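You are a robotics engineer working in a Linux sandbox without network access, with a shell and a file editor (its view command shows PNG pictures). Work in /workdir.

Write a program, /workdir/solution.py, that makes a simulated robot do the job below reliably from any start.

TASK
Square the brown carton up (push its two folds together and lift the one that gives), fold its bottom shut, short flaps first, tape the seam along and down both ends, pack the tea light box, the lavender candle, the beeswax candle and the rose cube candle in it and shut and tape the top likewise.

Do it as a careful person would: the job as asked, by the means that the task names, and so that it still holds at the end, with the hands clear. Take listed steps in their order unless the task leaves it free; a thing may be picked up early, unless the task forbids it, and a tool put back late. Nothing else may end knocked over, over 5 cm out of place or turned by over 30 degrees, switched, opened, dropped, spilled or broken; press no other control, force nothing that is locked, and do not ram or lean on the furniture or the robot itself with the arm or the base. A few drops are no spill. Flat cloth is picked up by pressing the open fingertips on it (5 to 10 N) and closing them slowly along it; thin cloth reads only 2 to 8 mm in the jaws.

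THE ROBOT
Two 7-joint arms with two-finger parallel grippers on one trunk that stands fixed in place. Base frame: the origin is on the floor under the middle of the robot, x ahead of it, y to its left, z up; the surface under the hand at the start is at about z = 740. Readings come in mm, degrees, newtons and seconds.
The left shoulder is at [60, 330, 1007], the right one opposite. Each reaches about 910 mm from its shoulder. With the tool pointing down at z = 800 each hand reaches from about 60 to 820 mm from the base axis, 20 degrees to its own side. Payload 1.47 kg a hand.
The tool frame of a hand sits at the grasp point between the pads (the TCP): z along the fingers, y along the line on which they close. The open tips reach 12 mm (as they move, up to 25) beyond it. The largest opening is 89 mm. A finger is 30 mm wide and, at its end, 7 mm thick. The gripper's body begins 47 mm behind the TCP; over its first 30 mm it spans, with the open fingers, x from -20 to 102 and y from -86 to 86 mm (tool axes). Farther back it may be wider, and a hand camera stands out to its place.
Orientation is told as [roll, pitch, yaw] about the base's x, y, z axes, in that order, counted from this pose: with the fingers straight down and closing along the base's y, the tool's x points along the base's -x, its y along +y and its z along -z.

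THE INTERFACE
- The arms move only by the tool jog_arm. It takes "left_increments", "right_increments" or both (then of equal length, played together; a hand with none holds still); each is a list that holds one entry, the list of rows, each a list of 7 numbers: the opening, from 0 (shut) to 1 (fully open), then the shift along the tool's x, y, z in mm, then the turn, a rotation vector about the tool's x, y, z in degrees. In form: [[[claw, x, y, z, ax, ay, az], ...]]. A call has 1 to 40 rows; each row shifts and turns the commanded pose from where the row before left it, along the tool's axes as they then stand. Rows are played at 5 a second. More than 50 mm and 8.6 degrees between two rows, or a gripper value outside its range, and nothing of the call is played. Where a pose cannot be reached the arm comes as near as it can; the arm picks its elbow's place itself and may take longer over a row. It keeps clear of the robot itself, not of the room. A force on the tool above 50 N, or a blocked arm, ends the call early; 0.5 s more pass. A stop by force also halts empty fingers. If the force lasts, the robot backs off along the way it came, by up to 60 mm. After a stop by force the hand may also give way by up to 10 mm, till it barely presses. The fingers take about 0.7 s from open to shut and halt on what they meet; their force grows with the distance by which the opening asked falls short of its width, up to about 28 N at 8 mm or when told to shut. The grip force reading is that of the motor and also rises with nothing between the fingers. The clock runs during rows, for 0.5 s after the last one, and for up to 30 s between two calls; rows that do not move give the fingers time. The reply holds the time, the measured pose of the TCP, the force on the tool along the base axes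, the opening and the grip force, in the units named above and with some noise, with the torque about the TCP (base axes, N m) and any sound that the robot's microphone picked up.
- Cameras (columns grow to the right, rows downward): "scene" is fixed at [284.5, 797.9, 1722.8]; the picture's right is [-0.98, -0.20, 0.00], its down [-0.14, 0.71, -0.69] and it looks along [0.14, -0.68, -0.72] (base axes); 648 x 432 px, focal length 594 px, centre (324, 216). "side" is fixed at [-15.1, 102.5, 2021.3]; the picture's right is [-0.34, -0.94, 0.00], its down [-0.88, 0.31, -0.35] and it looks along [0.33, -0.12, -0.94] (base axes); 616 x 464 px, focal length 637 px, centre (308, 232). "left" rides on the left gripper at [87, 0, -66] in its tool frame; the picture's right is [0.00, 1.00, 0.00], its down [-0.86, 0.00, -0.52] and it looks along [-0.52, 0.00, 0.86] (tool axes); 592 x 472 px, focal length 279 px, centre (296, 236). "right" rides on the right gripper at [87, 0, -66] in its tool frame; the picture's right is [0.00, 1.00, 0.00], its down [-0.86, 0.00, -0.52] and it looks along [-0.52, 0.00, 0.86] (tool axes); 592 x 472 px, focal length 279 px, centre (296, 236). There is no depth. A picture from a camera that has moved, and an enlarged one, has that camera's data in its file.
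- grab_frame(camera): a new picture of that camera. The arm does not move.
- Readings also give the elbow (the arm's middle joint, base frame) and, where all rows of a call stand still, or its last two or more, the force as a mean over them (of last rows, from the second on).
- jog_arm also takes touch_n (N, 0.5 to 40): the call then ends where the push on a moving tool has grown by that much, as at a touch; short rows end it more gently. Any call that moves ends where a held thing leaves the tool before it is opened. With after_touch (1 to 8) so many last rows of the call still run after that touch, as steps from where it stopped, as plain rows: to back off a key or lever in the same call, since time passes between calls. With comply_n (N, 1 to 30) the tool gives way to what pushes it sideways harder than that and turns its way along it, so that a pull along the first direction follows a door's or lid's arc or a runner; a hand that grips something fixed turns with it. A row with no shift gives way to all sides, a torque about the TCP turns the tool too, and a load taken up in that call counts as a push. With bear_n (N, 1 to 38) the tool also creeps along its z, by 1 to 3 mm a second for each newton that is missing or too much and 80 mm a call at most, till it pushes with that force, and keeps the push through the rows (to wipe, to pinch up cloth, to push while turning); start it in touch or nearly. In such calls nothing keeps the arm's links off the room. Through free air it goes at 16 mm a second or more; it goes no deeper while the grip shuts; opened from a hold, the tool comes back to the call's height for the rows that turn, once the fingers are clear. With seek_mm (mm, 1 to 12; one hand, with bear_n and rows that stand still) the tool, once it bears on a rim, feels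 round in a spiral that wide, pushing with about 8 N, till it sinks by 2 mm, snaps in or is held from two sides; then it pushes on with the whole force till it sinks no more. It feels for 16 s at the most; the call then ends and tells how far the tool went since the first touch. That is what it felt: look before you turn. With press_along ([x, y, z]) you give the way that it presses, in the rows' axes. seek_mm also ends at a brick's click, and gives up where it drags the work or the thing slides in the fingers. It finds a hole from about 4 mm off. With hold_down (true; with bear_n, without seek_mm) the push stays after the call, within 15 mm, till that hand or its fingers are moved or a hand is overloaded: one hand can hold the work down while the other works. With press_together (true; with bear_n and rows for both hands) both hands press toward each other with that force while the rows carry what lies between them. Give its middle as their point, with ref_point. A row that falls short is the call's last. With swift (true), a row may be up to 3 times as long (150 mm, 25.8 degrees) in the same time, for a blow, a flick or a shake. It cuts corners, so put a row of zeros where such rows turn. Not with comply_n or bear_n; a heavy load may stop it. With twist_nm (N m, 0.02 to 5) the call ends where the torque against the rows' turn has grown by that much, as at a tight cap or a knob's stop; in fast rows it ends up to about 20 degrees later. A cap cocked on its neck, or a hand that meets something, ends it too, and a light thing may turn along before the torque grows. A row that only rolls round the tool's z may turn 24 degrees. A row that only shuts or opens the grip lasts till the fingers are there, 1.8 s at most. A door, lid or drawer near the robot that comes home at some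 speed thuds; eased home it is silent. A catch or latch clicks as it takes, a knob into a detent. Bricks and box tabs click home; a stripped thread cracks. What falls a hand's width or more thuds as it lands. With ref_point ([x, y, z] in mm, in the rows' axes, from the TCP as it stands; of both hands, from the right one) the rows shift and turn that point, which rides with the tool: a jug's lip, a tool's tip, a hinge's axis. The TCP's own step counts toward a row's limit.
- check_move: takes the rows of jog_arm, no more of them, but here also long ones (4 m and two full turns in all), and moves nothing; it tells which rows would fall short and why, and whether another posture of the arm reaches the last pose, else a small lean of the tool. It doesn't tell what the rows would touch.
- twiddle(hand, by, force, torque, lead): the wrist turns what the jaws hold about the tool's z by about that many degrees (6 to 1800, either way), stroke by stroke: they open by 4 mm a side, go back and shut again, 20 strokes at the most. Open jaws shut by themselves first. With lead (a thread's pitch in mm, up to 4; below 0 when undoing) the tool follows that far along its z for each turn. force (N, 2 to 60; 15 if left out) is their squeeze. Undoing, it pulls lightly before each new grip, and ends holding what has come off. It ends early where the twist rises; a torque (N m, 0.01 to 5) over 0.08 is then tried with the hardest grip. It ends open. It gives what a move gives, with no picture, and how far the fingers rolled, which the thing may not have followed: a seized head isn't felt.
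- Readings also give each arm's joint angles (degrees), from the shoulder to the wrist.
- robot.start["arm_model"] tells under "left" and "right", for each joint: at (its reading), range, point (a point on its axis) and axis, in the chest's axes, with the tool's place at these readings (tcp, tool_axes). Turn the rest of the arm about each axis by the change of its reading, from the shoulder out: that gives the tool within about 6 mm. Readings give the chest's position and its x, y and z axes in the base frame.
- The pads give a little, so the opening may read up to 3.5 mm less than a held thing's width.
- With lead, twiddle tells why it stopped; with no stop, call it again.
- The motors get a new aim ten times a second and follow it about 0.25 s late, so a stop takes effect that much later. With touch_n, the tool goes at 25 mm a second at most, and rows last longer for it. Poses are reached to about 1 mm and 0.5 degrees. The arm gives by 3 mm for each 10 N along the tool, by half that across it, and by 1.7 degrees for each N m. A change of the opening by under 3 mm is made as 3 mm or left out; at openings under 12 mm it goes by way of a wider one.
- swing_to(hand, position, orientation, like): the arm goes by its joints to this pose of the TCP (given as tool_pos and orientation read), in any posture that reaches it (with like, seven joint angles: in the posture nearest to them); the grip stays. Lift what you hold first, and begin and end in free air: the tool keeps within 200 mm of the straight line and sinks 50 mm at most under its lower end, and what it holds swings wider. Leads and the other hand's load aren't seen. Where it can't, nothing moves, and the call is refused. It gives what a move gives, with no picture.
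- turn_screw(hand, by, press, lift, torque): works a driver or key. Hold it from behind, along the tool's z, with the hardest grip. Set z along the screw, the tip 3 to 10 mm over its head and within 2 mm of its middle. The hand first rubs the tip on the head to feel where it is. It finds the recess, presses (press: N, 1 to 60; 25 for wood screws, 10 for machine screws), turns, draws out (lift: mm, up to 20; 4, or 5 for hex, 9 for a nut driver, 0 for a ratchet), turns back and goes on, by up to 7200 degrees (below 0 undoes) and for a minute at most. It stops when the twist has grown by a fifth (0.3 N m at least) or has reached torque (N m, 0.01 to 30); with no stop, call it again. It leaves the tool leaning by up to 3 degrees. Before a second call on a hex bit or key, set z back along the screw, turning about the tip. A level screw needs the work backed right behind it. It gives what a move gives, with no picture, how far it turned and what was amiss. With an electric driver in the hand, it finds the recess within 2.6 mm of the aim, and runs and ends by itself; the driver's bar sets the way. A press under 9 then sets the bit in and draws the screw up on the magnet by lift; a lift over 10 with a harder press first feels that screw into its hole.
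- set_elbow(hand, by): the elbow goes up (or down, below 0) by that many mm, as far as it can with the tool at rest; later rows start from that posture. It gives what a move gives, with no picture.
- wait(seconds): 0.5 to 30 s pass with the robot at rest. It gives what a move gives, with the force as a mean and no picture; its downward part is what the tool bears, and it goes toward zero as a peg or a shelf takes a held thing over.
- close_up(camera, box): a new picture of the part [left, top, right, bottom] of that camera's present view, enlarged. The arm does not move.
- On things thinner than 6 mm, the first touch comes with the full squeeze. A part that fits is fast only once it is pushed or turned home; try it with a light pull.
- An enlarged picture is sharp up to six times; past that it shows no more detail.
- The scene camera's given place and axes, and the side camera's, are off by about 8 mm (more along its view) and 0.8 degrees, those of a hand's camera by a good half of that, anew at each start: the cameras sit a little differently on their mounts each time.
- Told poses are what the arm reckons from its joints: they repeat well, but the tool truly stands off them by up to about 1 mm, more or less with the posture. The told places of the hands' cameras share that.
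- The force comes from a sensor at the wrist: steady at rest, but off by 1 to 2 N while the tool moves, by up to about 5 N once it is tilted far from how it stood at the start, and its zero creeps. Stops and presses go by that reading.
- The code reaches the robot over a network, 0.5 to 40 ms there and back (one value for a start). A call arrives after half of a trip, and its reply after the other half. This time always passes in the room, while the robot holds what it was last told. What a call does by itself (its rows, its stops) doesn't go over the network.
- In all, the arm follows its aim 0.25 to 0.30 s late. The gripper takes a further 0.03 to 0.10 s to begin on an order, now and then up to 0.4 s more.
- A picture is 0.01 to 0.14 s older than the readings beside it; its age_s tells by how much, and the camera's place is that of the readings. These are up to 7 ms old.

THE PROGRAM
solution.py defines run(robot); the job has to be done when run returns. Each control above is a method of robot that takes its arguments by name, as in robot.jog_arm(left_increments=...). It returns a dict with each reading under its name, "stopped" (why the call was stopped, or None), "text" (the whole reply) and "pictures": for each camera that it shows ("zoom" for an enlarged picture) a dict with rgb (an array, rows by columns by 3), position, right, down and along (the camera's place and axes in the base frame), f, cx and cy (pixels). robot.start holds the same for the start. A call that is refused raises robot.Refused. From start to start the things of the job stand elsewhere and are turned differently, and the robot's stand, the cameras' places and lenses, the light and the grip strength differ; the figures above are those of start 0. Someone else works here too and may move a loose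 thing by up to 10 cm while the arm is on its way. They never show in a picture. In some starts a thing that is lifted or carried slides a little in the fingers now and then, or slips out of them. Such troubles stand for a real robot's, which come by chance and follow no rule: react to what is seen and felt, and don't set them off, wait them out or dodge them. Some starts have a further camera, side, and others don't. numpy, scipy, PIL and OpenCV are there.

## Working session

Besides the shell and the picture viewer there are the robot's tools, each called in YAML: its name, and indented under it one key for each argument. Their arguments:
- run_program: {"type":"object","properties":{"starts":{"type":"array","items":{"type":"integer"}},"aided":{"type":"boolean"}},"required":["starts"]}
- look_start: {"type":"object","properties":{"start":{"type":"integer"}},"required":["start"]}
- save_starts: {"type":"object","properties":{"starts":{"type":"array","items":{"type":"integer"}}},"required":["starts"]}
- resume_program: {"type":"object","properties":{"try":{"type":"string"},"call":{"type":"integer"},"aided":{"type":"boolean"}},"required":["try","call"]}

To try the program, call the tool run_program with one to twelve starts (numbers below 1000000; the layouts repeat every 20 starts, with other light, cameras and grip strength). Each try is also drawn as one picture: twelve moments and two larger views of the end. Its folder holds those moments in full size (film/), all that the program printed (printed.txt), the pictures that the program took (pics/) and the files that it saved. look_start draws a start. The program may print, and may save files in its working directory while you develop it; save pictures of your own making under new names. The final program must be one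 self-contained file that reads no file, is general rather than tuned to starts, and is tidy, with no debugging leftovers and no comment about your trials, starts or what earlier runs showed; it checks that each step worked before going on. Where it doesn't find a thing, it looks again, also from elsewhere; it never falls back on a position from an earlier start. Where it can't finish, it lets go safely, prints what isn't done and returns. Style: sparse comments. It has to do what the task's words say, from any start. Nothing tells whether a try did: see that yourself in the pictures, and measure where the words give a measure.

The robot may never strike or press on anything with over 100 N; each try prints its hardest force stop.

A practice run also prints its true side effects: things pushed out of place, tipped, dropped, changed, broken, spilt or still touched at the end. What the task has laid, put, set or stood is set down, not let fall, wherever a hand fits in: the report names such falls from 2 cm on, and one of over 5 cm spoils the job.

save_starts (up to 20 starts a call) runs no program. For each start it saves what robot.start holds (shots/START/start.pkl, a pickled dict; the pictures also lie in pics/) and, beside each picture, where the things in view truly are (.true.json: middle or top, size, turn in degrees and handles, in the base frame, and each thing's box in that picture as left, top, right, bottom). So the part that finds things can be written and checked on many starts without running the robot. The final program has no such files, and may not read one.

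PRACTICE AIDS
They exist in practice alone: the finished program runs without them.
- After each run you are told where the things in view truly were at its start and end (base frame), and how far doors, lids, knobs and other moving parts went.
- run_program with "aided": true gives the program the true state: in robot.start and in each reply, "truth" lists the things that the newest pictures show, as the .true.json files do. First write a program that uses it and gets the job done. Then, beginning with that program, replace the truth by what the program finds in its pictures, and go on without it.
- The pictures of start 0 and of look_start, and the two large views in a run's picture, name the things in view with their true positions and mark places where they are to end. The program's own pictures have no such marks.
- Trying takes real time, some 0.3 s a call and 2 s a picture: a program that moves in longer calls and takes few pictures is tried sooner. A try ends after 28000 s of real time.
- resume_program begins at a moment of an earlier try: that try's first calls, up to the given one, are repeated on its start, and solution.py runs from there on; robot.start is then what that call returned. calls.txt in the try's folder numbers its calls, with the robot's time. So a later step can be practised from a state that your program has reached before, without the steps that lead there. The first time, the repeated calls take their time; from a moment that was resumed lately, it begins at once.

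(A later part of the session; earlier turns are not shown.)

```bash
cd /workdir && ls && wc -l src/* && cat build.py && cat src/10_core.py
```

```text
armgap.py
build.py
col.py
dims.py
fitk.py
ikfit.py
kin.py
lay.py
mont.py
p.sh
pics
reach.py
rect.py
runs
scan1.py
scan2.py
scan3.py
scan4.py
scan5.py
scan6.py
scan7.py
scan8.py
shots
slot.py
solution.py
src
src_v1
start0
sweep.py
t.py
t_ik.py
tools.py
tv.py
v
vis.py
  355 src/10_core.py
  153 src/20_things.py
  318 src/25_eyes.py
  242 src/30_bench.py
  466 src/30_job.py
   95 src/80_dev.py
   31 src/base0.py
    9 src/m1.py
   12 src/m2.py
   59 src/t1.py
   35 src/t2.py
   14 src/t3.py
   17 src/t4.py
   29 src/t5.py
   16 src/t6.py
   15 src/t7.py
    9 src/t8.py
   28 src/t9.py
   36 src/tc.py
 1939 total
import sys,glob,pickle
parts=sorted(glob.glob('src/[1-7]*.py'))
s=''.join(open(f).read() for f in parts)
if len(sys.argv)>1:
    m=pickle.load(open('shots/0/start.pkl','rb'))['arm_model']
    s+=open('src/80_dev.py').read()+f'\nMODEL={m!r}\n'+''.join(open(f).read() for f in sys.argv[1:])
open('solution.py','w').write(s)
compile(s,'solution.py','exec')
"""Set up a flat carton, tape its bottom, pack four goods into it and tape its top."""
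import copy
import functools
import itertools
import re

import cv2
import numpy as np
from scipy import ndimage
from scipy.optimize import least_squares
from scipy.spatial.distance import cdist
from scipy.spatial.transform import Rotation

X, Y, Z = np.eye(3)
DOWN = np.diag([-1.0, 1.0, -1.0])
HANDS = ("left", "right")
SIDE = {"left": 1.0, "right": -1.0}
SPAN = 89.0
TABLE = 740.0
HOME = {hand: (np.array([470, 330 * SIDE[hand], TABLE + 290]), np.diag([1.0, -1.0, -1.0])) for hand in HANDS}


class Trouble(Exception):
    """A step did not work out."""


class Moved(Trouble):
    """A thing is not where it was when the step was planned."""


# ---------------------------------------------------------------- geometry

def vec(*values):
    return np.array(values, float)


def unit(v):
    return np.asarray(v, float) / np.linalg.norm(v)


def sin(degrees):
    return np.sin(np.radians(degrees))


def cos(degrees):
    return np.cos(np.radians(degrees))


def heading(v):
    return float(np.degrees(np.arctan2(v[1], v[0])))


def wrap(degrees, period=360.0):
    return (degrees + period / 2) % period - period / 2


def turn(axis, degrees):
    x, y, z = unit(axis)
    k = np.array([[0, -z, y], [z, 0, -x], [-y, x, 0]])
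    return np.eye(3) + sin(degrees) * k + (1 - cos(degrees)) * k @ k


def rotvec(R):
    return Rotation.from_matrix(R).as_rotvec(degrees=True)


def from_rotvec(v):
    return Rotation.from_rotvec(v, degrees=True).as_matrix()


def tool_axes(z, x):
    z = unit(z)
    x = unit(x - z * (z @ x))
    return np.column_stack([x, np.cross(z, x), z])


def leaning(x, toward, tilt):
    """Tool axes of a hand that points down, its wrist leaning toward a level direction."""
    return tool_axes(-Z * cos(tilt) - toward * sin(tilt), x)


def level(degrees):
    return vec(cos(degrees), sin(degrees), 0)


def tip(opening):
    """How far the fingertips reach beyond the TCP."""
    return np.sqrt(55 ** 2 - (opening / 2 - 9) ** 2) - 30


def against(point, normal, R, opening):
    """Pose and opening that set the fingertips on a surface."""
    stand_off = 15 * abs(normal @ R[:, 0]) + (opening / 2 + 7) * abs(normal @ R[:, 1])
    return point + normal * stand_off - R[:, 2] * tip(opening), R, opening


def lean_and_yaw(R):
    axis = np.cross(-Z, R[:, 2])
    lean = axis * np.degrees(np.arctan2(np.linalg.norm(axis), -R[2, 2])) / max(np.linalg.norm(axis), 1e-9)
    return lean, heading(from_rotvec(-lean) @ R[:, 0])


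class Chain:
    """Kinematics of one arm, for many postures at once."""

    def __init__(self, model, chest):
        self.at = np.array(model["at"])
        self.low, self.high = np.array(model["range"], float).T
        self.low[3] = 25.0
        self.points = np.array(model["point"]) + chest
        self.axes = np.array([unit(a) for a in model["axis"]])
        self.skews = [np.cross(np.eye(3), axis) for axis in self.axes]
        self.tcp = np.array(model["tcp"]) + chest
        self.tool = Rotation.from_matrix(np.array(model["tool_axes"]).T).as_matrix()

    def forward(self, Q):
        R, t = np.tile(np.eye(3), (len(Q), 1, 1)), np.zeros((len(Q), 3))
        points, axes = [], []
        for point, axis, k, angle in zip(self.points, self.axes, self.skews, (Q - self.at).T[..., None, None]):
            points.append(R @ point + t)
            axes.append(R @ axis)
            R = R @ (np.eye(3) + sin(angle) * k + (1 - cos(angle)) * (k @ k))
            t = points[-1] - R @ point
        return R @ self.tcp + t, R @ self.tool, np.stack(points, 1), np.stack(axes, 1)

    def solve(self, p, R, Q, steps):
        """The postures nearest to Q that reach the pose, and how much play each of them has."""
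        for _ in range(steps):
            here, turned, points, axes = self.forward(Q)
            error = np.c_[(p - here) / 300, Rotation.from_matrix(R @ turned.transpose(0, 2, 1)).as_rotvec()]
            J = np.concatenate([np.cross(axes, here[:, None] - points) / 300, axes], 2)
            metric = J.transpose(0, 2, 1) @ J + 1e-4 * np.eye(6)
            step = np.degrees(J @ np.linalg.solve(metric, error[..., None]))[..., 0]
            Q = np.clip(Q + step * 25 / np.maximum(np.abs(step).max(1, keepdims=True), 25), self.low, self.high)
        shoulder, elbow, wrist = points[:, 1], points[:, 3], points[:, 5]
        play = np.c_[Q - self.low, self.high - Q, (np.linalg.norm(wrist - shoulder, axis=1) - 222) / 2,
                     (elbow[:, 2] - shoulder[:, 2] + 30) / 4, (wrist[:, 2] - TABLE - 100) / 2,
                     200 * np.sqrt(np.linalg.eigvalsh(metric)[:, 0]) - 20].min(1)
        return Q, np.where(np.linalg.norm(error, axis=1) < 5e-3, play, -50.0)

    def postures(self, p, R):
        seeds = np.random.default_rng(0).uniform(self.low, self.high, (240, 7)) * vec(0.6, 0.5, 0.4, 1, 0.8, 0.5, 0.7)
        Q, play = self.solve(p, R, seeds, 35)
        return Q[(play > 10) & (np.abs(Q[:, 2]) < 95)]

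    def rehearse(self, Q, rows):
        """The least play along these rows, from each posture."""
        least = np.full(len(Q), 30.0)
        for p, R, _ in rows:
            live = np.flatnonzero(least > -20)
            if len(live):
                after, play = self.solve(p, R, Q[live], 3)
                least[live] = np.min([least[live], play, 60 - 2 * np.abs(after - Q[live]).max(1)], 0)
                Q[live] = after
        return least


# ---------------------------------------------------------------- motion

class Path:
    """Rows for one hand, as absolute poses and openings."""

    def __init__(self, hand, p, R, grip):
        self.hand, self.p, self.R, self.grip = hand, p, R, grip
        self.rows = []

    def row(self, p=None, R=None, opening=None):
        self.p = self.p if p is None else np.array(p, float)
        self.R = self.R if R is None else R
        self.grip = self.grip if opening is None else float(np.clip(opening / SPAN, 0, 1))
        self.rows.append((self.p, self.R, self.grip))
        return self

    def count(self, p, R, speed):
        angle = np.linalg.norm(rotvec(self.R.T @ R))
        return int(max(1, np.ceil(5 * np.linalg.norm(p - self.p) / speed), np.ceil(angle / 8)))

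    def to(self, p=None, R=None, opening=None, speed=200.0, rows=None):
        p0, R0 = self.p, self.R
        p = p0 if p is None else np.array(p, float)
        R = R0 if R is None else R
        n = max(rows or 1, self.count(p, R, speed))
        v = rotvec(R0.T @ R)
        for f in np.arange(1, n + 1) / n:
            self.row(p0 + f * (p - p0), R0 @ from_rotvec(f * v), opening)
        return self

    def by(self, shift, **options):
        return self.to(self.p + shift, **options)

    def over(self, p, R, opening=None, floor=None, speed=220.0):
        """Travel no lower than floor(pose), turning the way that keeps the wrist off its stop."""
        p0, shoulder = self.p, vec(60, 330 * SIDE[self.hand], 0)
        (lean0, yaw0), (lean1, yaw1) = lean_and_yaw(self.R), lean_and_yaw(R)
        middles = [heading(q - shoulder) + 40 * SIDE[self.hand] for q in (p0, p)]
        yaw0, yaw1 = (middle + wrap(yaw - middle) for middle, yaw in zip(middles, (yaw0, yaw1)))
        angle = abs(yaw1 - yaw0) + np.linalg.norm(lean1 - lean0)
        n = int(max(5 * np.linalg.norm(p - p0) / speed, angle / 8)) + 1
        for f in np.linspace(0, 1, n + 1):
            q = p0 + f * (p - p0)
            axes = from_rotvec(lean0 + f * (lean1 - lean0)) @ tool_axes(-Z, level(yaw0 + f * (yaw1 - yaw0)))
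            q[2] = max(q[2], floor(q, axes))
            self.to(q, axes, opening if f else None, speed)
        return self.to(p, speed=speed)

    def rest(self, rows, opening=None):
        for _ in range(rows):
            self.row(opening=opening)
        return self


class Body:
    """The robot, with the poses last commanded to its hands."""

    def __init__(self, robot):
        self.robot = robot
        self.last, self.heard = robot.start, []
        chest = np.array(self.last["chest position"])
        self.chain = {h: Chain(self.last["arm_model"][h], chest) for h in HANDS}
        self.at_home = {h: self.chain[h].postures(*HOME[h]) for h in HANDS}
        self.zero = {h: np.zeros(3) for h in HANDS}
        self.aim = {h: self.pose(h) for h in HANDS}
        self.grip = {h: min(1.0, self.opening(h) / SPAN) for h in HANDS}

    def pose(self, hand):
        R = Rotation.from_euler("xyz", self.last[hand + "_orientation"], degrees=True).as_matrix()
        return np.array(self.last[hand + "_tool_pos"]), R @ DOWN

    def force(self, hand):
        return np.array(self.last[hand + "_wrist_force"]) - self.zero[hand]

    def opening(self, hand):
        return self.last[hand + "_opening"]

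    def joints(self, hand):
        return np.array(self.last[hand + "_joint angles"])

    def take(self, reply):
        self.last = reply
        self.heard += re.findall(r"\w+", reply.get("heard") or "")

    def wait(self, seconds=0.5):
        self.take(self.robot.wait(seconds=seconds))

    def tare(self, *hands):
        """With these hands in free air: zero their force readings and take up their poses."""
        self.wait()
        for hand in hands:
            self.zero[hand] = np.array(self.last[hand + "_wrist_force"])
            self.aim[hand] = self.pose(hand)

    def unloaded(self, hand):
        p, R = self.pose(hand)
        return p - vec(0.5, 0.7, 0.4) * self.force(hand), R

    def path(self, hand):
        return Path(hand, *self.aim[hand], self.grip[hand])

    def play(self, *paths, **options):
        """Play paths together; returns why they were cut short, or None."""
        total = max(len(path.rows) for path in paths)
        for path in paths:
            path.rest(total - len(path.rows))
        self.played = 0
        while self.played < total:
            increments = {}
            for path in paths:
                (p0, R0), rows = self.aim[path.hand], []
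                for p, R, grip in path.rows[self.played:self.played + 40]:
                    rows.append([float(v) for v in (grip, *(R0.T @ (p - p0)), *rotvec(R0.T @ R))])
                    p0, R0, self.grip[path.hand] = p, R, grip
                self.aim[path.hand] = p0, R0
                increments[path.hand + "_increments"] = [rows]
            self.take(self.robot.jog_arm(**increments, **options))
            stopped = self.last["stopped"]
            row = re.search(r"row (\d+)", stopped or "")
            self.played += int(row.group(1)) if row else len(rows)
            if not stopped and any(self.astray(path.hand) for path in paths):
                self.wait()
                if any(self.astray(path.hand) for path in paths):
                    stopped = "fell short"
            if stopped:
                self.wait()
                self.aim = {hand: self.unloaded(hand) for hand in HANDS}
                return stopped
        return None

    def push(self, *paths):
        """Like play, for hands that grip nothing: a contact that ends is no reason to stop."""
        while True:
            stopped = self.play(*paths)
            if not stopped or "left the tool" not in stopped:
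                return stopped
            done = min(self.played, len(paths[0].rows) - 1)
            for path in paths:
                p, R, grip = path.rows[done]
                path.rows = self.path(path.hand).to(p, R, grip * SPAN, rows=3).rows + path.rows[done + 1:]

    def astray(self, hand):
        (p, R), (p0, R0) = self.unloaded(hand), self.aim[hand]
        load = np.linalg.norm(self.force(hand))
        return np.linalg.norm(p - p0) > 6 + 0.5 * load or np.linalg.norm(rotvec(R0.T @ R)) > 4 + 0.2 * load

    def swing(self, hand, p, R, postures):
        """Go by the joints to a pose, in the first of these postures that the robot accepts."""
        angles = Rotation.from_matrix(R @ DOWN).as_euler("xyz", degrees=True)
        for like in postures[:8]:
            if np.abs(like - self.joints(hand)).max() < 3:
                return
            try:
                self.take(self.robot.swing_to(hand=hand, position=[float(v) for v in p],
                                              orientation=angles.tolist(), like=like.tolist()))
            except self.robot.Refused:
                continue
            self.tare(hand)
            return
        raise Trouble(f"the {hand} arm cannot change its posture")

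    def glide(self, hand, posture):
        """Go straight through joint space, in short swings."""
        start = self.joints(hand)
        for q in np.linspace(start, posture, int(np.abs(posture - start).max() / 45) + 2)[1:]:
            p, R = self.chain[hand].forward(q[None])[:2]
            self.swing(hand, p[0], R[0], [q])

    def ease(self, path):
        """How much play the arm can have along a path from home, and the postures to begin in, best first."""
        now = self.joints(path.hand)
        Q = np.vstack([now, self.at_home[path.hand]])
        play = self.chain[path.hand].rehearse(Q.copy(), path.rows)
        order = np.argsort(np.abs(Q - now).max(1) / 40 + np.abs(Q[:, [0, 2, 4]]).max(1) / 20 - np.minimum(play, 20))
        return play[order[0]], Q[order]

    def at_ease(self, path):
        now = self.joints(path.hand)
        return abs(now[2]) < 45 and self.chain[path.hand].rehearse(now[None], path.rows)[0] > 18

    def limber(self, paths):
        """Choose a path that its arm follows well and take the posture for it; returns its index."""
        options = []
        for path in paths:
            options.append((*self.ease(path), path.hand))
            if options[-1][0] > 18:
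                break
        best = int(np.argmax([option[0] for option in options]))
        play, postures, hand = options[best]
        note(f"limber {hand} {[int(option[0]) for option in options]} {postures[0].round()}", play < 18)
        if play < 0:
            raise Trouble(f"out of the {hand} arm's reach")
        self.swing(hand, *HOME[hand], postures)
        return best

    def unwind(self, hand):
        Q = self.at_home[hand]
        self.swing(hand, *HOME[hand], Q[np.argsort(np.abs(Q[:, [0, 2, 4]]).max(1))])
```

```bash
cd /workdir && cat src/20_things.py && cat src/30_bench.py
```

```text
# ---------------------------------------------------------------- things

CARD, LONG, SHORT, DEEP, FLAP = 3.5, 95.0, 65.0, 50.75, 65.3
GOODS = {"tea": (82, 42, 36), "rose": (43, 43, 34), "lavender": (57, 57, 38), "beeswax": (50, 50, 31)}
PERIOD = {"carton": 180, "gun": 360, "tea": 180, "rose": 90, "lavender": 0, "beeswax": 0}
SLOTS = {"tea": (-66, 8, 26), "rose": (67, -22, -26), "lavender": (0, 31, 0), "beeswax": (0, -31, 0)}
HUB, ROLLER = vec(130, 29, 29), vec(235, -30, 29)
GUN_GRIP = vec(48, 0, 29), tool_axes(vec(sin(30), 0, -cos(30)), X)
GUN_BALLS = np.array([(-45, 0, 29, 22), (130, 29, 29, 62), (225, -20, 29, 38)], float)


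def hand_balls(p, R, opening):
    """Middles and radii of balls that fill the hand."""
    y, end = opening / 2, tip(opening)
    finger = np.array([(8, y + 3, end - 6, 7), (-8, y + 3, end - 6, 7), (0, y + 6, end - 28, 15),
                       (0, y + 19, end - 58, 15), (0, 41 + 0.7 * y, end - 77, 15), (3, 24, -76, 30), (0, 14, -125, 39)])
    balls = np.vstack([finger, finger * vec(1, -1, 1, 1), (-33, 0, -104, 27), (91, 0, -84, 21), (60, 0, -115, 15),
                       (0, 0, -190, 45), (0, 0, -260, 55)])
    return p + balls[:, :3] @ R.T, balls[:, 3]


class Solid:
    """A cuboid or, if round, a cylinder about its third axis."""

    def __init__(self, middle, size, axes=np.eye(3), round=False):
        self.middle, self.half, self.axes, self.round = vec(*middle), vec(*size) / 2, axes, round
        ring = [level(a) for a in range(0, 360, 15)] if round else [(1, 1, 0), (-1, 1, 0), (-1, -1, 0), (1, -1, 0)]
        low, high = (self.middle + (ring + side * Z) * self.half @ axes.T for side in (-1, 1))
        self.corners = np.vstack([low, high])
        self.edges = [*zip(low, np.roll(low, 1, 0)), *zip(high, np.roll(high, 1, 0)), *([] if round else zip(low, high))]

    def distance(self, points, dimensions=3):
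        local = np.abs((points - self.middle) @ self.axes)
        if self.round:
            local[..., 0], local[..., 1] = np.hypot(local[..., 0], local[..., 1]), 0
        return np.linalg.norm(np.maximum(local - self.half, 0)[..., :dimensions], axis=-1)

    def blocks(self, eye, points):
        faces = np.array([level(a) for a in range(0, 360, 15 if self.round else 90)] + [Z, -Z])
        normals = faces / (self.half - 0.6) @ self.axes.T
        near, far = normals @ (eye - self.middle) - 1, (points - self.middle) @ normals.T - 1
        crossing = near / (near - far + 1e-9)
        return np.where(near > far, crossing, 0).max(1) < np.where(near <= far, crossing, 1).min(1)

    def scatter(self, count, margin):
        points = np.random.default_rng(1).uniform(-1, 1, (count, 3))
        points = points[np.hypot(*points.T[:2]) < (1 if self.round else 2)]
        return self.middle + points * (self.half + margin) @ self.axes.T


class Thing:
    """Something on the table, made of solids in its own axes u, v, z."""

    def __init__(self, name, p, yaw):
        self.name, self.period = name, PERIOD[name]
        self.place(p, yaw)

    def place(self, p, yaw):
        self.p, self.yaw, self.axes = vec(p[0], p[1], TABLE), float(yaw), turn(Z, yaw)
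        self.u, self.v = self.axes.T[:2]
        return self

    def but(self, **changes):
        other = copy.copy(self)
        vars(other).update(changes)
        return other.place(other.p, other.yaw)

    def adopt(self, other):
        return self.place(other.p, self.yaw + self.twist(other))

    def twist(self, other):
        return wrap(other.yaw - self.yaw, self.period) if self.period else 0.0

    def apart(self, other):
        return np.linalg.norm(other.p - self.p) + abs(self.twist(other)) * (0.5 if self.name in GOODS else 2)

    def solids(self):
        if self.name == "gun":
            return [Solid((7, 0, 29), (128, 20, 26)), Solid(HUB, (108, 108, 48), round=True),
                    Solid(HUB, (75, 75, 49), round=True), Solid(ROLLER, (24, 24, 50), round=True)]
        size = GOODS[self.name]
        return [Solid(Z * size[2] / 2, size, round=not self.period)]

    def bulk(self):
        neck = Solid((170, -14, 29), (150, 40, 54), turn(Z, -12))
        return self.solids() + [neck] * (self.name == "gun")

    def at(self, u, v, z=0.0):
        return self.p + self.u * u + self.v * v + Z * z

    def local(self, points):
        return (points - self.p) @ self.axes

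    def distance(self, points):
        return np.min([solid.distance(self.local(points)) for solid in self.bulk()], 0)

    def gap(self, points):
        """Level distance of points from the footprint."""
        return np.min([solid.distance(self.local(points), 2) for solid in self.bulk()], 0)

    def outline(self):
        points = [np.linspace(a, b, int(np.linalg.norm(b - a) / 20) + 1, endpoint=False)
                  for solid in self.bulk() for a, b in solid.edges[:len(solid.corners) // 2]]
        return self.p + np.vstack(points) @ self.axes.T


class Carton(Thing):
    """At pitch 0 it lies with its bottom toward -v. Flap angles count inward, long and short flaps in turn."""

    def __init__(self, p, yaw):
        super().__init__("carton", p, yaw)
        self.shear, self.pitch, self.bottom, self.top = 2.0, 0, (0, 0, 0, 0), (0, 0, 0, 0)

    def solids(self):
        return carton_panels(self.shear, self.pitch, self.bottom, self.top)[:-1]

    def bulk(self):
        return carton_panels(self.shear, self.pitch, self.bottom, self.top)[-1:]

    def distance(self, points):
        return np.min([solid.distance(self.local(points)) for solid in self.solids()], 0)

    def waist(self):
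        return self.solids()[1].middle[2]

    def rim(self):
        return self.waist() + DEEP

    def height(self):
        return 2 * self.bulk()[0].half[2]

    def upper_end(self):
        return "bottom" if self.pitch == -90 else "top"


@functools.lru_cache(256)
def carton_panels(shear, pitch, bottom, top):
    """Four walls, four bottom flaps, four top flaps and the cuboid round them all."""
    slant, pitch, panels = X * cos(shear) + Z * sin(shear), turn(X, pitch), []
    walls = [(-slant * SHORT, X), (X * LONG, slant), (slant * SHORT, -X), (-X * LONG, -slant)]
    for end, angles in ((0, (0, 0, 0, 0)), (-1, bottom), (1, top)):
        for (middle, along), angle, short in zip(walls, angles, (0, 1, 0, 1)):
            out, width, deep = np.cross(Y, along), 2 * (SHORT if short else LONG), DEEP - 4.2 * short
            up = Y * (end or 1) * cos(angle) - out * sin(angle)
            middle = middle + out * CARD / 2 + Y * end * deep + up * abs(end) * FLAP / 2
            size = (width - 8 * short, FLAP, CARD) if end else (width, 2 * deep, CARD)
            panels.append((pitch @ middle, size, pitch @ np.column_stack([along, up, np.cross(along, up)])))
    low, high = (np.array([middle + side * np.abs(axes) @ size / 2 for middle, size, axes in panels]) for side in (-1, 1))
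    low, high = low.min(0), high.max(0)
    panels.append(((low + high) / 2, high - low, np.eye(3)))
    return [Solid(middle - Z * low[2], size, axes) for middle, size, axes in panels]


# ---------------------------------------------------------------- moving about the table

STATION, HEADING = vec(490, -120, TABLE), -70.0
# Viewpoints of both hands: x, distance from the middle of the work, heading of the camera's side, tilt.
SURVEY = ((540, 155, 20, 0), (500, 250, 90, -31), (470, 155, 80, 0), (430, 155, 120, -10))
SEARCH = ((360, 340, 90, -31), (640, 340, 60, -31), (650, 160, 60, -31), (360, 160, 90, -31))
LIKE = 0.5


class Bench:
    """What lies on the table, and ways for the hands among it."""

    def __init__(self, robot):
        self.body = Body(robot)
        self.eyes = Eyes(self.body)
        self.box = Carton(STATION, HEADING)
        self.loose = {name: Thing(name, STATION, 0) for name in ("gun", *GOODS)}
        self.table = self.station = self.gun_place = self.looked = None

    def floor(self, p, R):
        """Lowest safe height of a travelling TCP."""
        if self.table is None:
            return HOME["left"][0][2]
        balls, radii = hand_balls(p, R, SPAN)
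        heights = self.box.height() - 8 * np.maximum(self.box.gap(balls) - radii - 23, 0)
        heights = np.maximum(heights, self.table.height(balls, radii))
        return TABLE + np.max(heights + radii + 28 - (balls - p)[:, 2])

    def laden(self, p, R):
        return self.floor(p, R) + 25

    def room(self, p, R, opening, but):
        """How near the hand comes to the things on the table."""
        balls, radii = hand_balls(p, R, opening)
        gaps = [thing.distance(balls) for thing in (self.box, *self.loose.values()) if thing is not but]
        gaps.append(self.table.gap("tall", balls) + 0.4 * (balls[:, 2] - TABLE))
        return np.min(gaps - radii)

    def move(self, *paths, **options):
        stopped = self.body.play(*paths, **options)
        if stopped:
            raise Trouble(stopped)

    def push(self, *paths):
        stopped = self.body.push(*paths)
        if stopped:
            raise Trouble(stopped)

    def travel(self, hand, p, R, opening=None):
        return self.body.path(hand).over(p, R, opening, self.floor)

    def both(self, *stages, speed=60.0):
        """Move both hands in step through stages, each a function of the hand."""
        paths = [self.body.path(hand) for hand in HANDS]
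        for stage in stages:
            goals = [stage(hand) for hand in HANDS]
            rows = max(path.count(*goal[:2], speed) for path, goal in zip(paths, goals))
            for path, goal in zip(paths, goals):
                path.to(*goal, speed=speed, rows=rows)
        self.push(*[path.rest(2) for path in paths])

    def tour(self, hand, *poses):
        """A path through these poses and home."""
        path = self.travel(hand, *poses[0])
        for pose in poses[1:]:
            path.to(*pose)
        return path.over(*HOME[hand], floor=self.floor)

    def park(self, *hands):
        away = [hand for hand in hands if np.linalg.norm(self.body.aim[hand][0] - HOME[hand][0]) > 5]
        if away:
            self.push(*[self.travel(hand, *HOME[hand]).rest(1) for hand in away])

    def gather(self, *stages, lookout=None):
        """Ready both arms for these stages, look at the carton and go to the first stage."""
        body, lookout = self.body, lookout or self.overlook

        def tour(hand):
            return self.tour(hand, *[stage(hand) for stage in (lookout, *stages)])

        cramped = [hand for hand in HANDS if not body.at_ease(tour(hand))]
        self.park(*cramped)
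        for hand in cramped:
            body.limber([tour(hand)])
        if self.looked is not body.last:
            before = self.box.but()
            self.follow(self.box, self.look(lookout))
            if self.box.apart(before) > 15:
                raise Moved("the carton has moved")
        if self.intruders():
            raise Moved("something lies in the way")
        self.push(*[self.travel(hand, *stages[0](hand)).rest(2) for hand in HANDS])
        body.tare(*HANDS)

    def touch_down(self, hand, goal):
        """Lower a hand until what it holds stands; returns how far above the goal that is."""
        body, height = self.body, np.inf
        for _ in range(5):
            before = height
            touched = body.play(body.path(hand).to(goal - Z * 6, speed=10), touch_n=2.2)
            height = body.pose(hand)[0][2] - goal[2]
            if not touched or height < 3 or before - height < 1.5:
                break
        return height

    def bear(self, hand, direction, force, give):
        """Creep along a direction until the hand presses with that force."""
        body = self.body
        for _ in range(7):
            missing = force + body.force(hand) @ direction
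            if abs(missing) < 0.12 * force:
                return
            self.push(body.path(hand).by(direction * np.clip(missing * give, -5, 5), speed=12).rest(2))
        raise Trouble("the carton does not bear the hand")

    # ------------------------------------------------------------ looking

    def scan(self, viewpoints):
        views = []
        for x, y, yaw, tilt in viewpoints:
            paths = []
            for hand in HANDS:
                side = level(yaw * SIDE[hand])
                paths.append(self.travel(hand, vec(x, y * SIDE[hand] - 130, TABLE + 310), leaning(side, side, tilt), SPAN))
            self.push(*[path.rest(2) for path in paths])
            views += [self.eyes.view(hand) for hand in HANDS]
        return views

    def survey(self, *things):
        """Look the table over for these things, from further places if need be; returns the pictures."""
        for hand in HANDS:
            self.body.unwind(hand)
        views = self.scan(SURVEY)
        if self.table is None:
            self.eyes.calibrate(views)
        missing = [thing for thing in things if not self.pick_out(thing, views)]
        if missing:
            views += self.scan(SEARCH)
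        for thing in missing:
            if not self.pick_out(thing, views):
                raise Trouble(f"the {thing.name} is not found")
        return views

    def pick_out(self, thing, views):
        found = thing.but()
        score = discover(found, views)
        note(f"found {thing.name} {score:.2f} {error(found)}")
        return score > LIKE and thing.adopt(found)

    def begin(self):
        body = self.body
        if self.table is None:
            rises = [Z * max(0, TABLE + 330 - body.aim[hand][0][2]) for hand in HANDS]
            self.push(*[body.path(hand).by(rise).rest(1) for hand, rise in zip(HANDS, rises)])
        things = self.box, *self.loose.values()
        self.table = Table(self.survey(*things), things)
        self.gun_place = self.loose["gun"].but()
        self.station = self.choose_station()

    def overlook(self, hand):
        out = -self.box.u * SIDE[hand]
        return self.box.p + out * 170 + Z * (self.box.height() + 110), leaning(out, out, 15), SPAN

    def look(self, lookout=None):
        """Take a picture from either end of the carton, and notice loose things that have been moved."""
        self.push(*[self.travel(hand, *(lookout or self.overlook)(hand)).rest(2) for hand in HANDS])
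        views = [self.eyes.view(hand) for hand in HANDS]
        self.looked = self.body.last
        self.notice(views)
        return views

    def notice(self, views):
        for thing in self.loose.values():
            found = thing.but()
            if likeness(thing, views) < 0.35 and fit(found, views, 112, 42) > LIKE + 0.08 and found.apart(thing) > 12:
                note(f"NOTICED {thing.name} {found.apart(thing):.0f} {error(found)}")
                self.update(thing, found)

    def update(self, thing, found):
        if thing.name == "gun" and found.apart(thing) > 25:
            self.gun_place = found.but()
        thing.adopt(found)

    def follow(self, thing, views):
        """Bring a thing's pose up to date; if it is not in these pictures, search the table and start anew."""
        near, far = thing.but(), thing.but()
        scores = fit(near, views, 0, 0), fit(far, views, 112, 42) - 0.04
        note(f"see {thing.name} {scores[0]:.2f} {scores[1]:.2f} {error(near if scores[0] > scores[1] else far)}")
        if max(scores) < LIKE:
            self.park(*HANDS)
            self.survey(thing)
            raise Moved(f"the {thing.name} has moved")
        self.update(thing, near if scores[0] > scores[1] else far)

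    # ------------------------------------------------------------ finding room

    def choose_station(self):
        """The place for the carton that is easy to reach and has the most room."""
        def cost(station):
            base, flaps = (station.but(shear=90, pitch=pitch).outline() for pitch in (-90, 0))
            hands = np.array([station.at(u, 180) for u in (-120, -60, 0, 120)])
            short = [25 - self.table.gap("edge", base).min(), 20 - self.table.gap("clutter", flaps).min(),
                     10 - self.table.gap("tall", hands).min()]
            crowd = sum(200 if name == "gun" else 12 for name, thing in self.loose.items()
                        if self.work_gap(station, name, thing.outline()).min() == 0)
            return 4 * np.maximum(short, 0).sum() + crowd + np.sum(((station.p - STATION)[:2] / (8, 14)) ** 2)

        return min((Carton(STATION + (x, y, 0), HEADING) for x in range(-30, 61, 10) for y in range(-90, 71, 10)), key=cost)

    @staticmethod
    def work_gap(station, name, points):
        return Solid(np.zeros(3), (370, 250, 0) if name == "gun" else (330, 336, 0)).distance(station.local(points), 2)

    def keep_out(self, name, points):
        """Distance of points of a loose thing from where the hands and the carton have to go."""
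        gaps = [self.work_gap(self.station, name, points), np.maximum(self.box.gap(points) - 6, 0)]
        if self.box.shear < 45:
            lanes = Solid((-180, 0, 0), (70, 100, 0)), Solid((180, 0, 0), (54, 140, 0))
            gaps += [lane.distance(self.box.local(points), 2) for lane in lanes]
        return np.min(gaps, 0)

    def intruders(self):
        return [thing for name, thing in self.loose.items() if self.keep_out(name, thing.outline()).min() == 0]

    def free_spot(self, thing):
        """The thing as it would lie at the nearest place that is out of the way."""
        shifts = (GRID[::2, ::2] - thing.p).reshape(-1, 1, 3)
        shifts = shifts[np.linalg.norm(shifts[:, 0], axis=1) < (160 if thing.name == "gun" else 450)]
        points, gun = thing.outline() + shifts, thing.name == "gun"
        others = np.min([other.gap(points) for other in (self.box, *self.loose.values()) if other is not thing], 0)
        gaps = [self.keep_out(thing.name, points), others] + [self.table.gap(kind, points) for kind in ("edge", "clutter", "tall")]
        gaps = np.min(gaps, 2).T
        least, wanted = ((6, 8, -40, 15, 20), (12, 20, 0, 30, 50)) if gun else ((8, 15, 8, 20, 35), (18, 40, 25, 40, 80))
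        shoulder = vec(60, -330 if gun else 330, TABLE)
        stretch = np.abs(np.linalg.norm(thing.p + shifts[:, 0] - shoulder, axis=1) - 480) - 140
        cost = np.linalg.norm(shifts[:, 0], axis=1) + 3 * np.maximum(wanted - gaps, 0).sum(1) + 2 * np.maximum(stretch, 0)
        cost[(gaps < least).any(1)] = np.inf
        if np.isinf(cost.min()):
            raise Trouble(f"there is no room for the {thing.name}")
        return thing.but(p=thing.p + shifts[cost.argmin(), 0])
```

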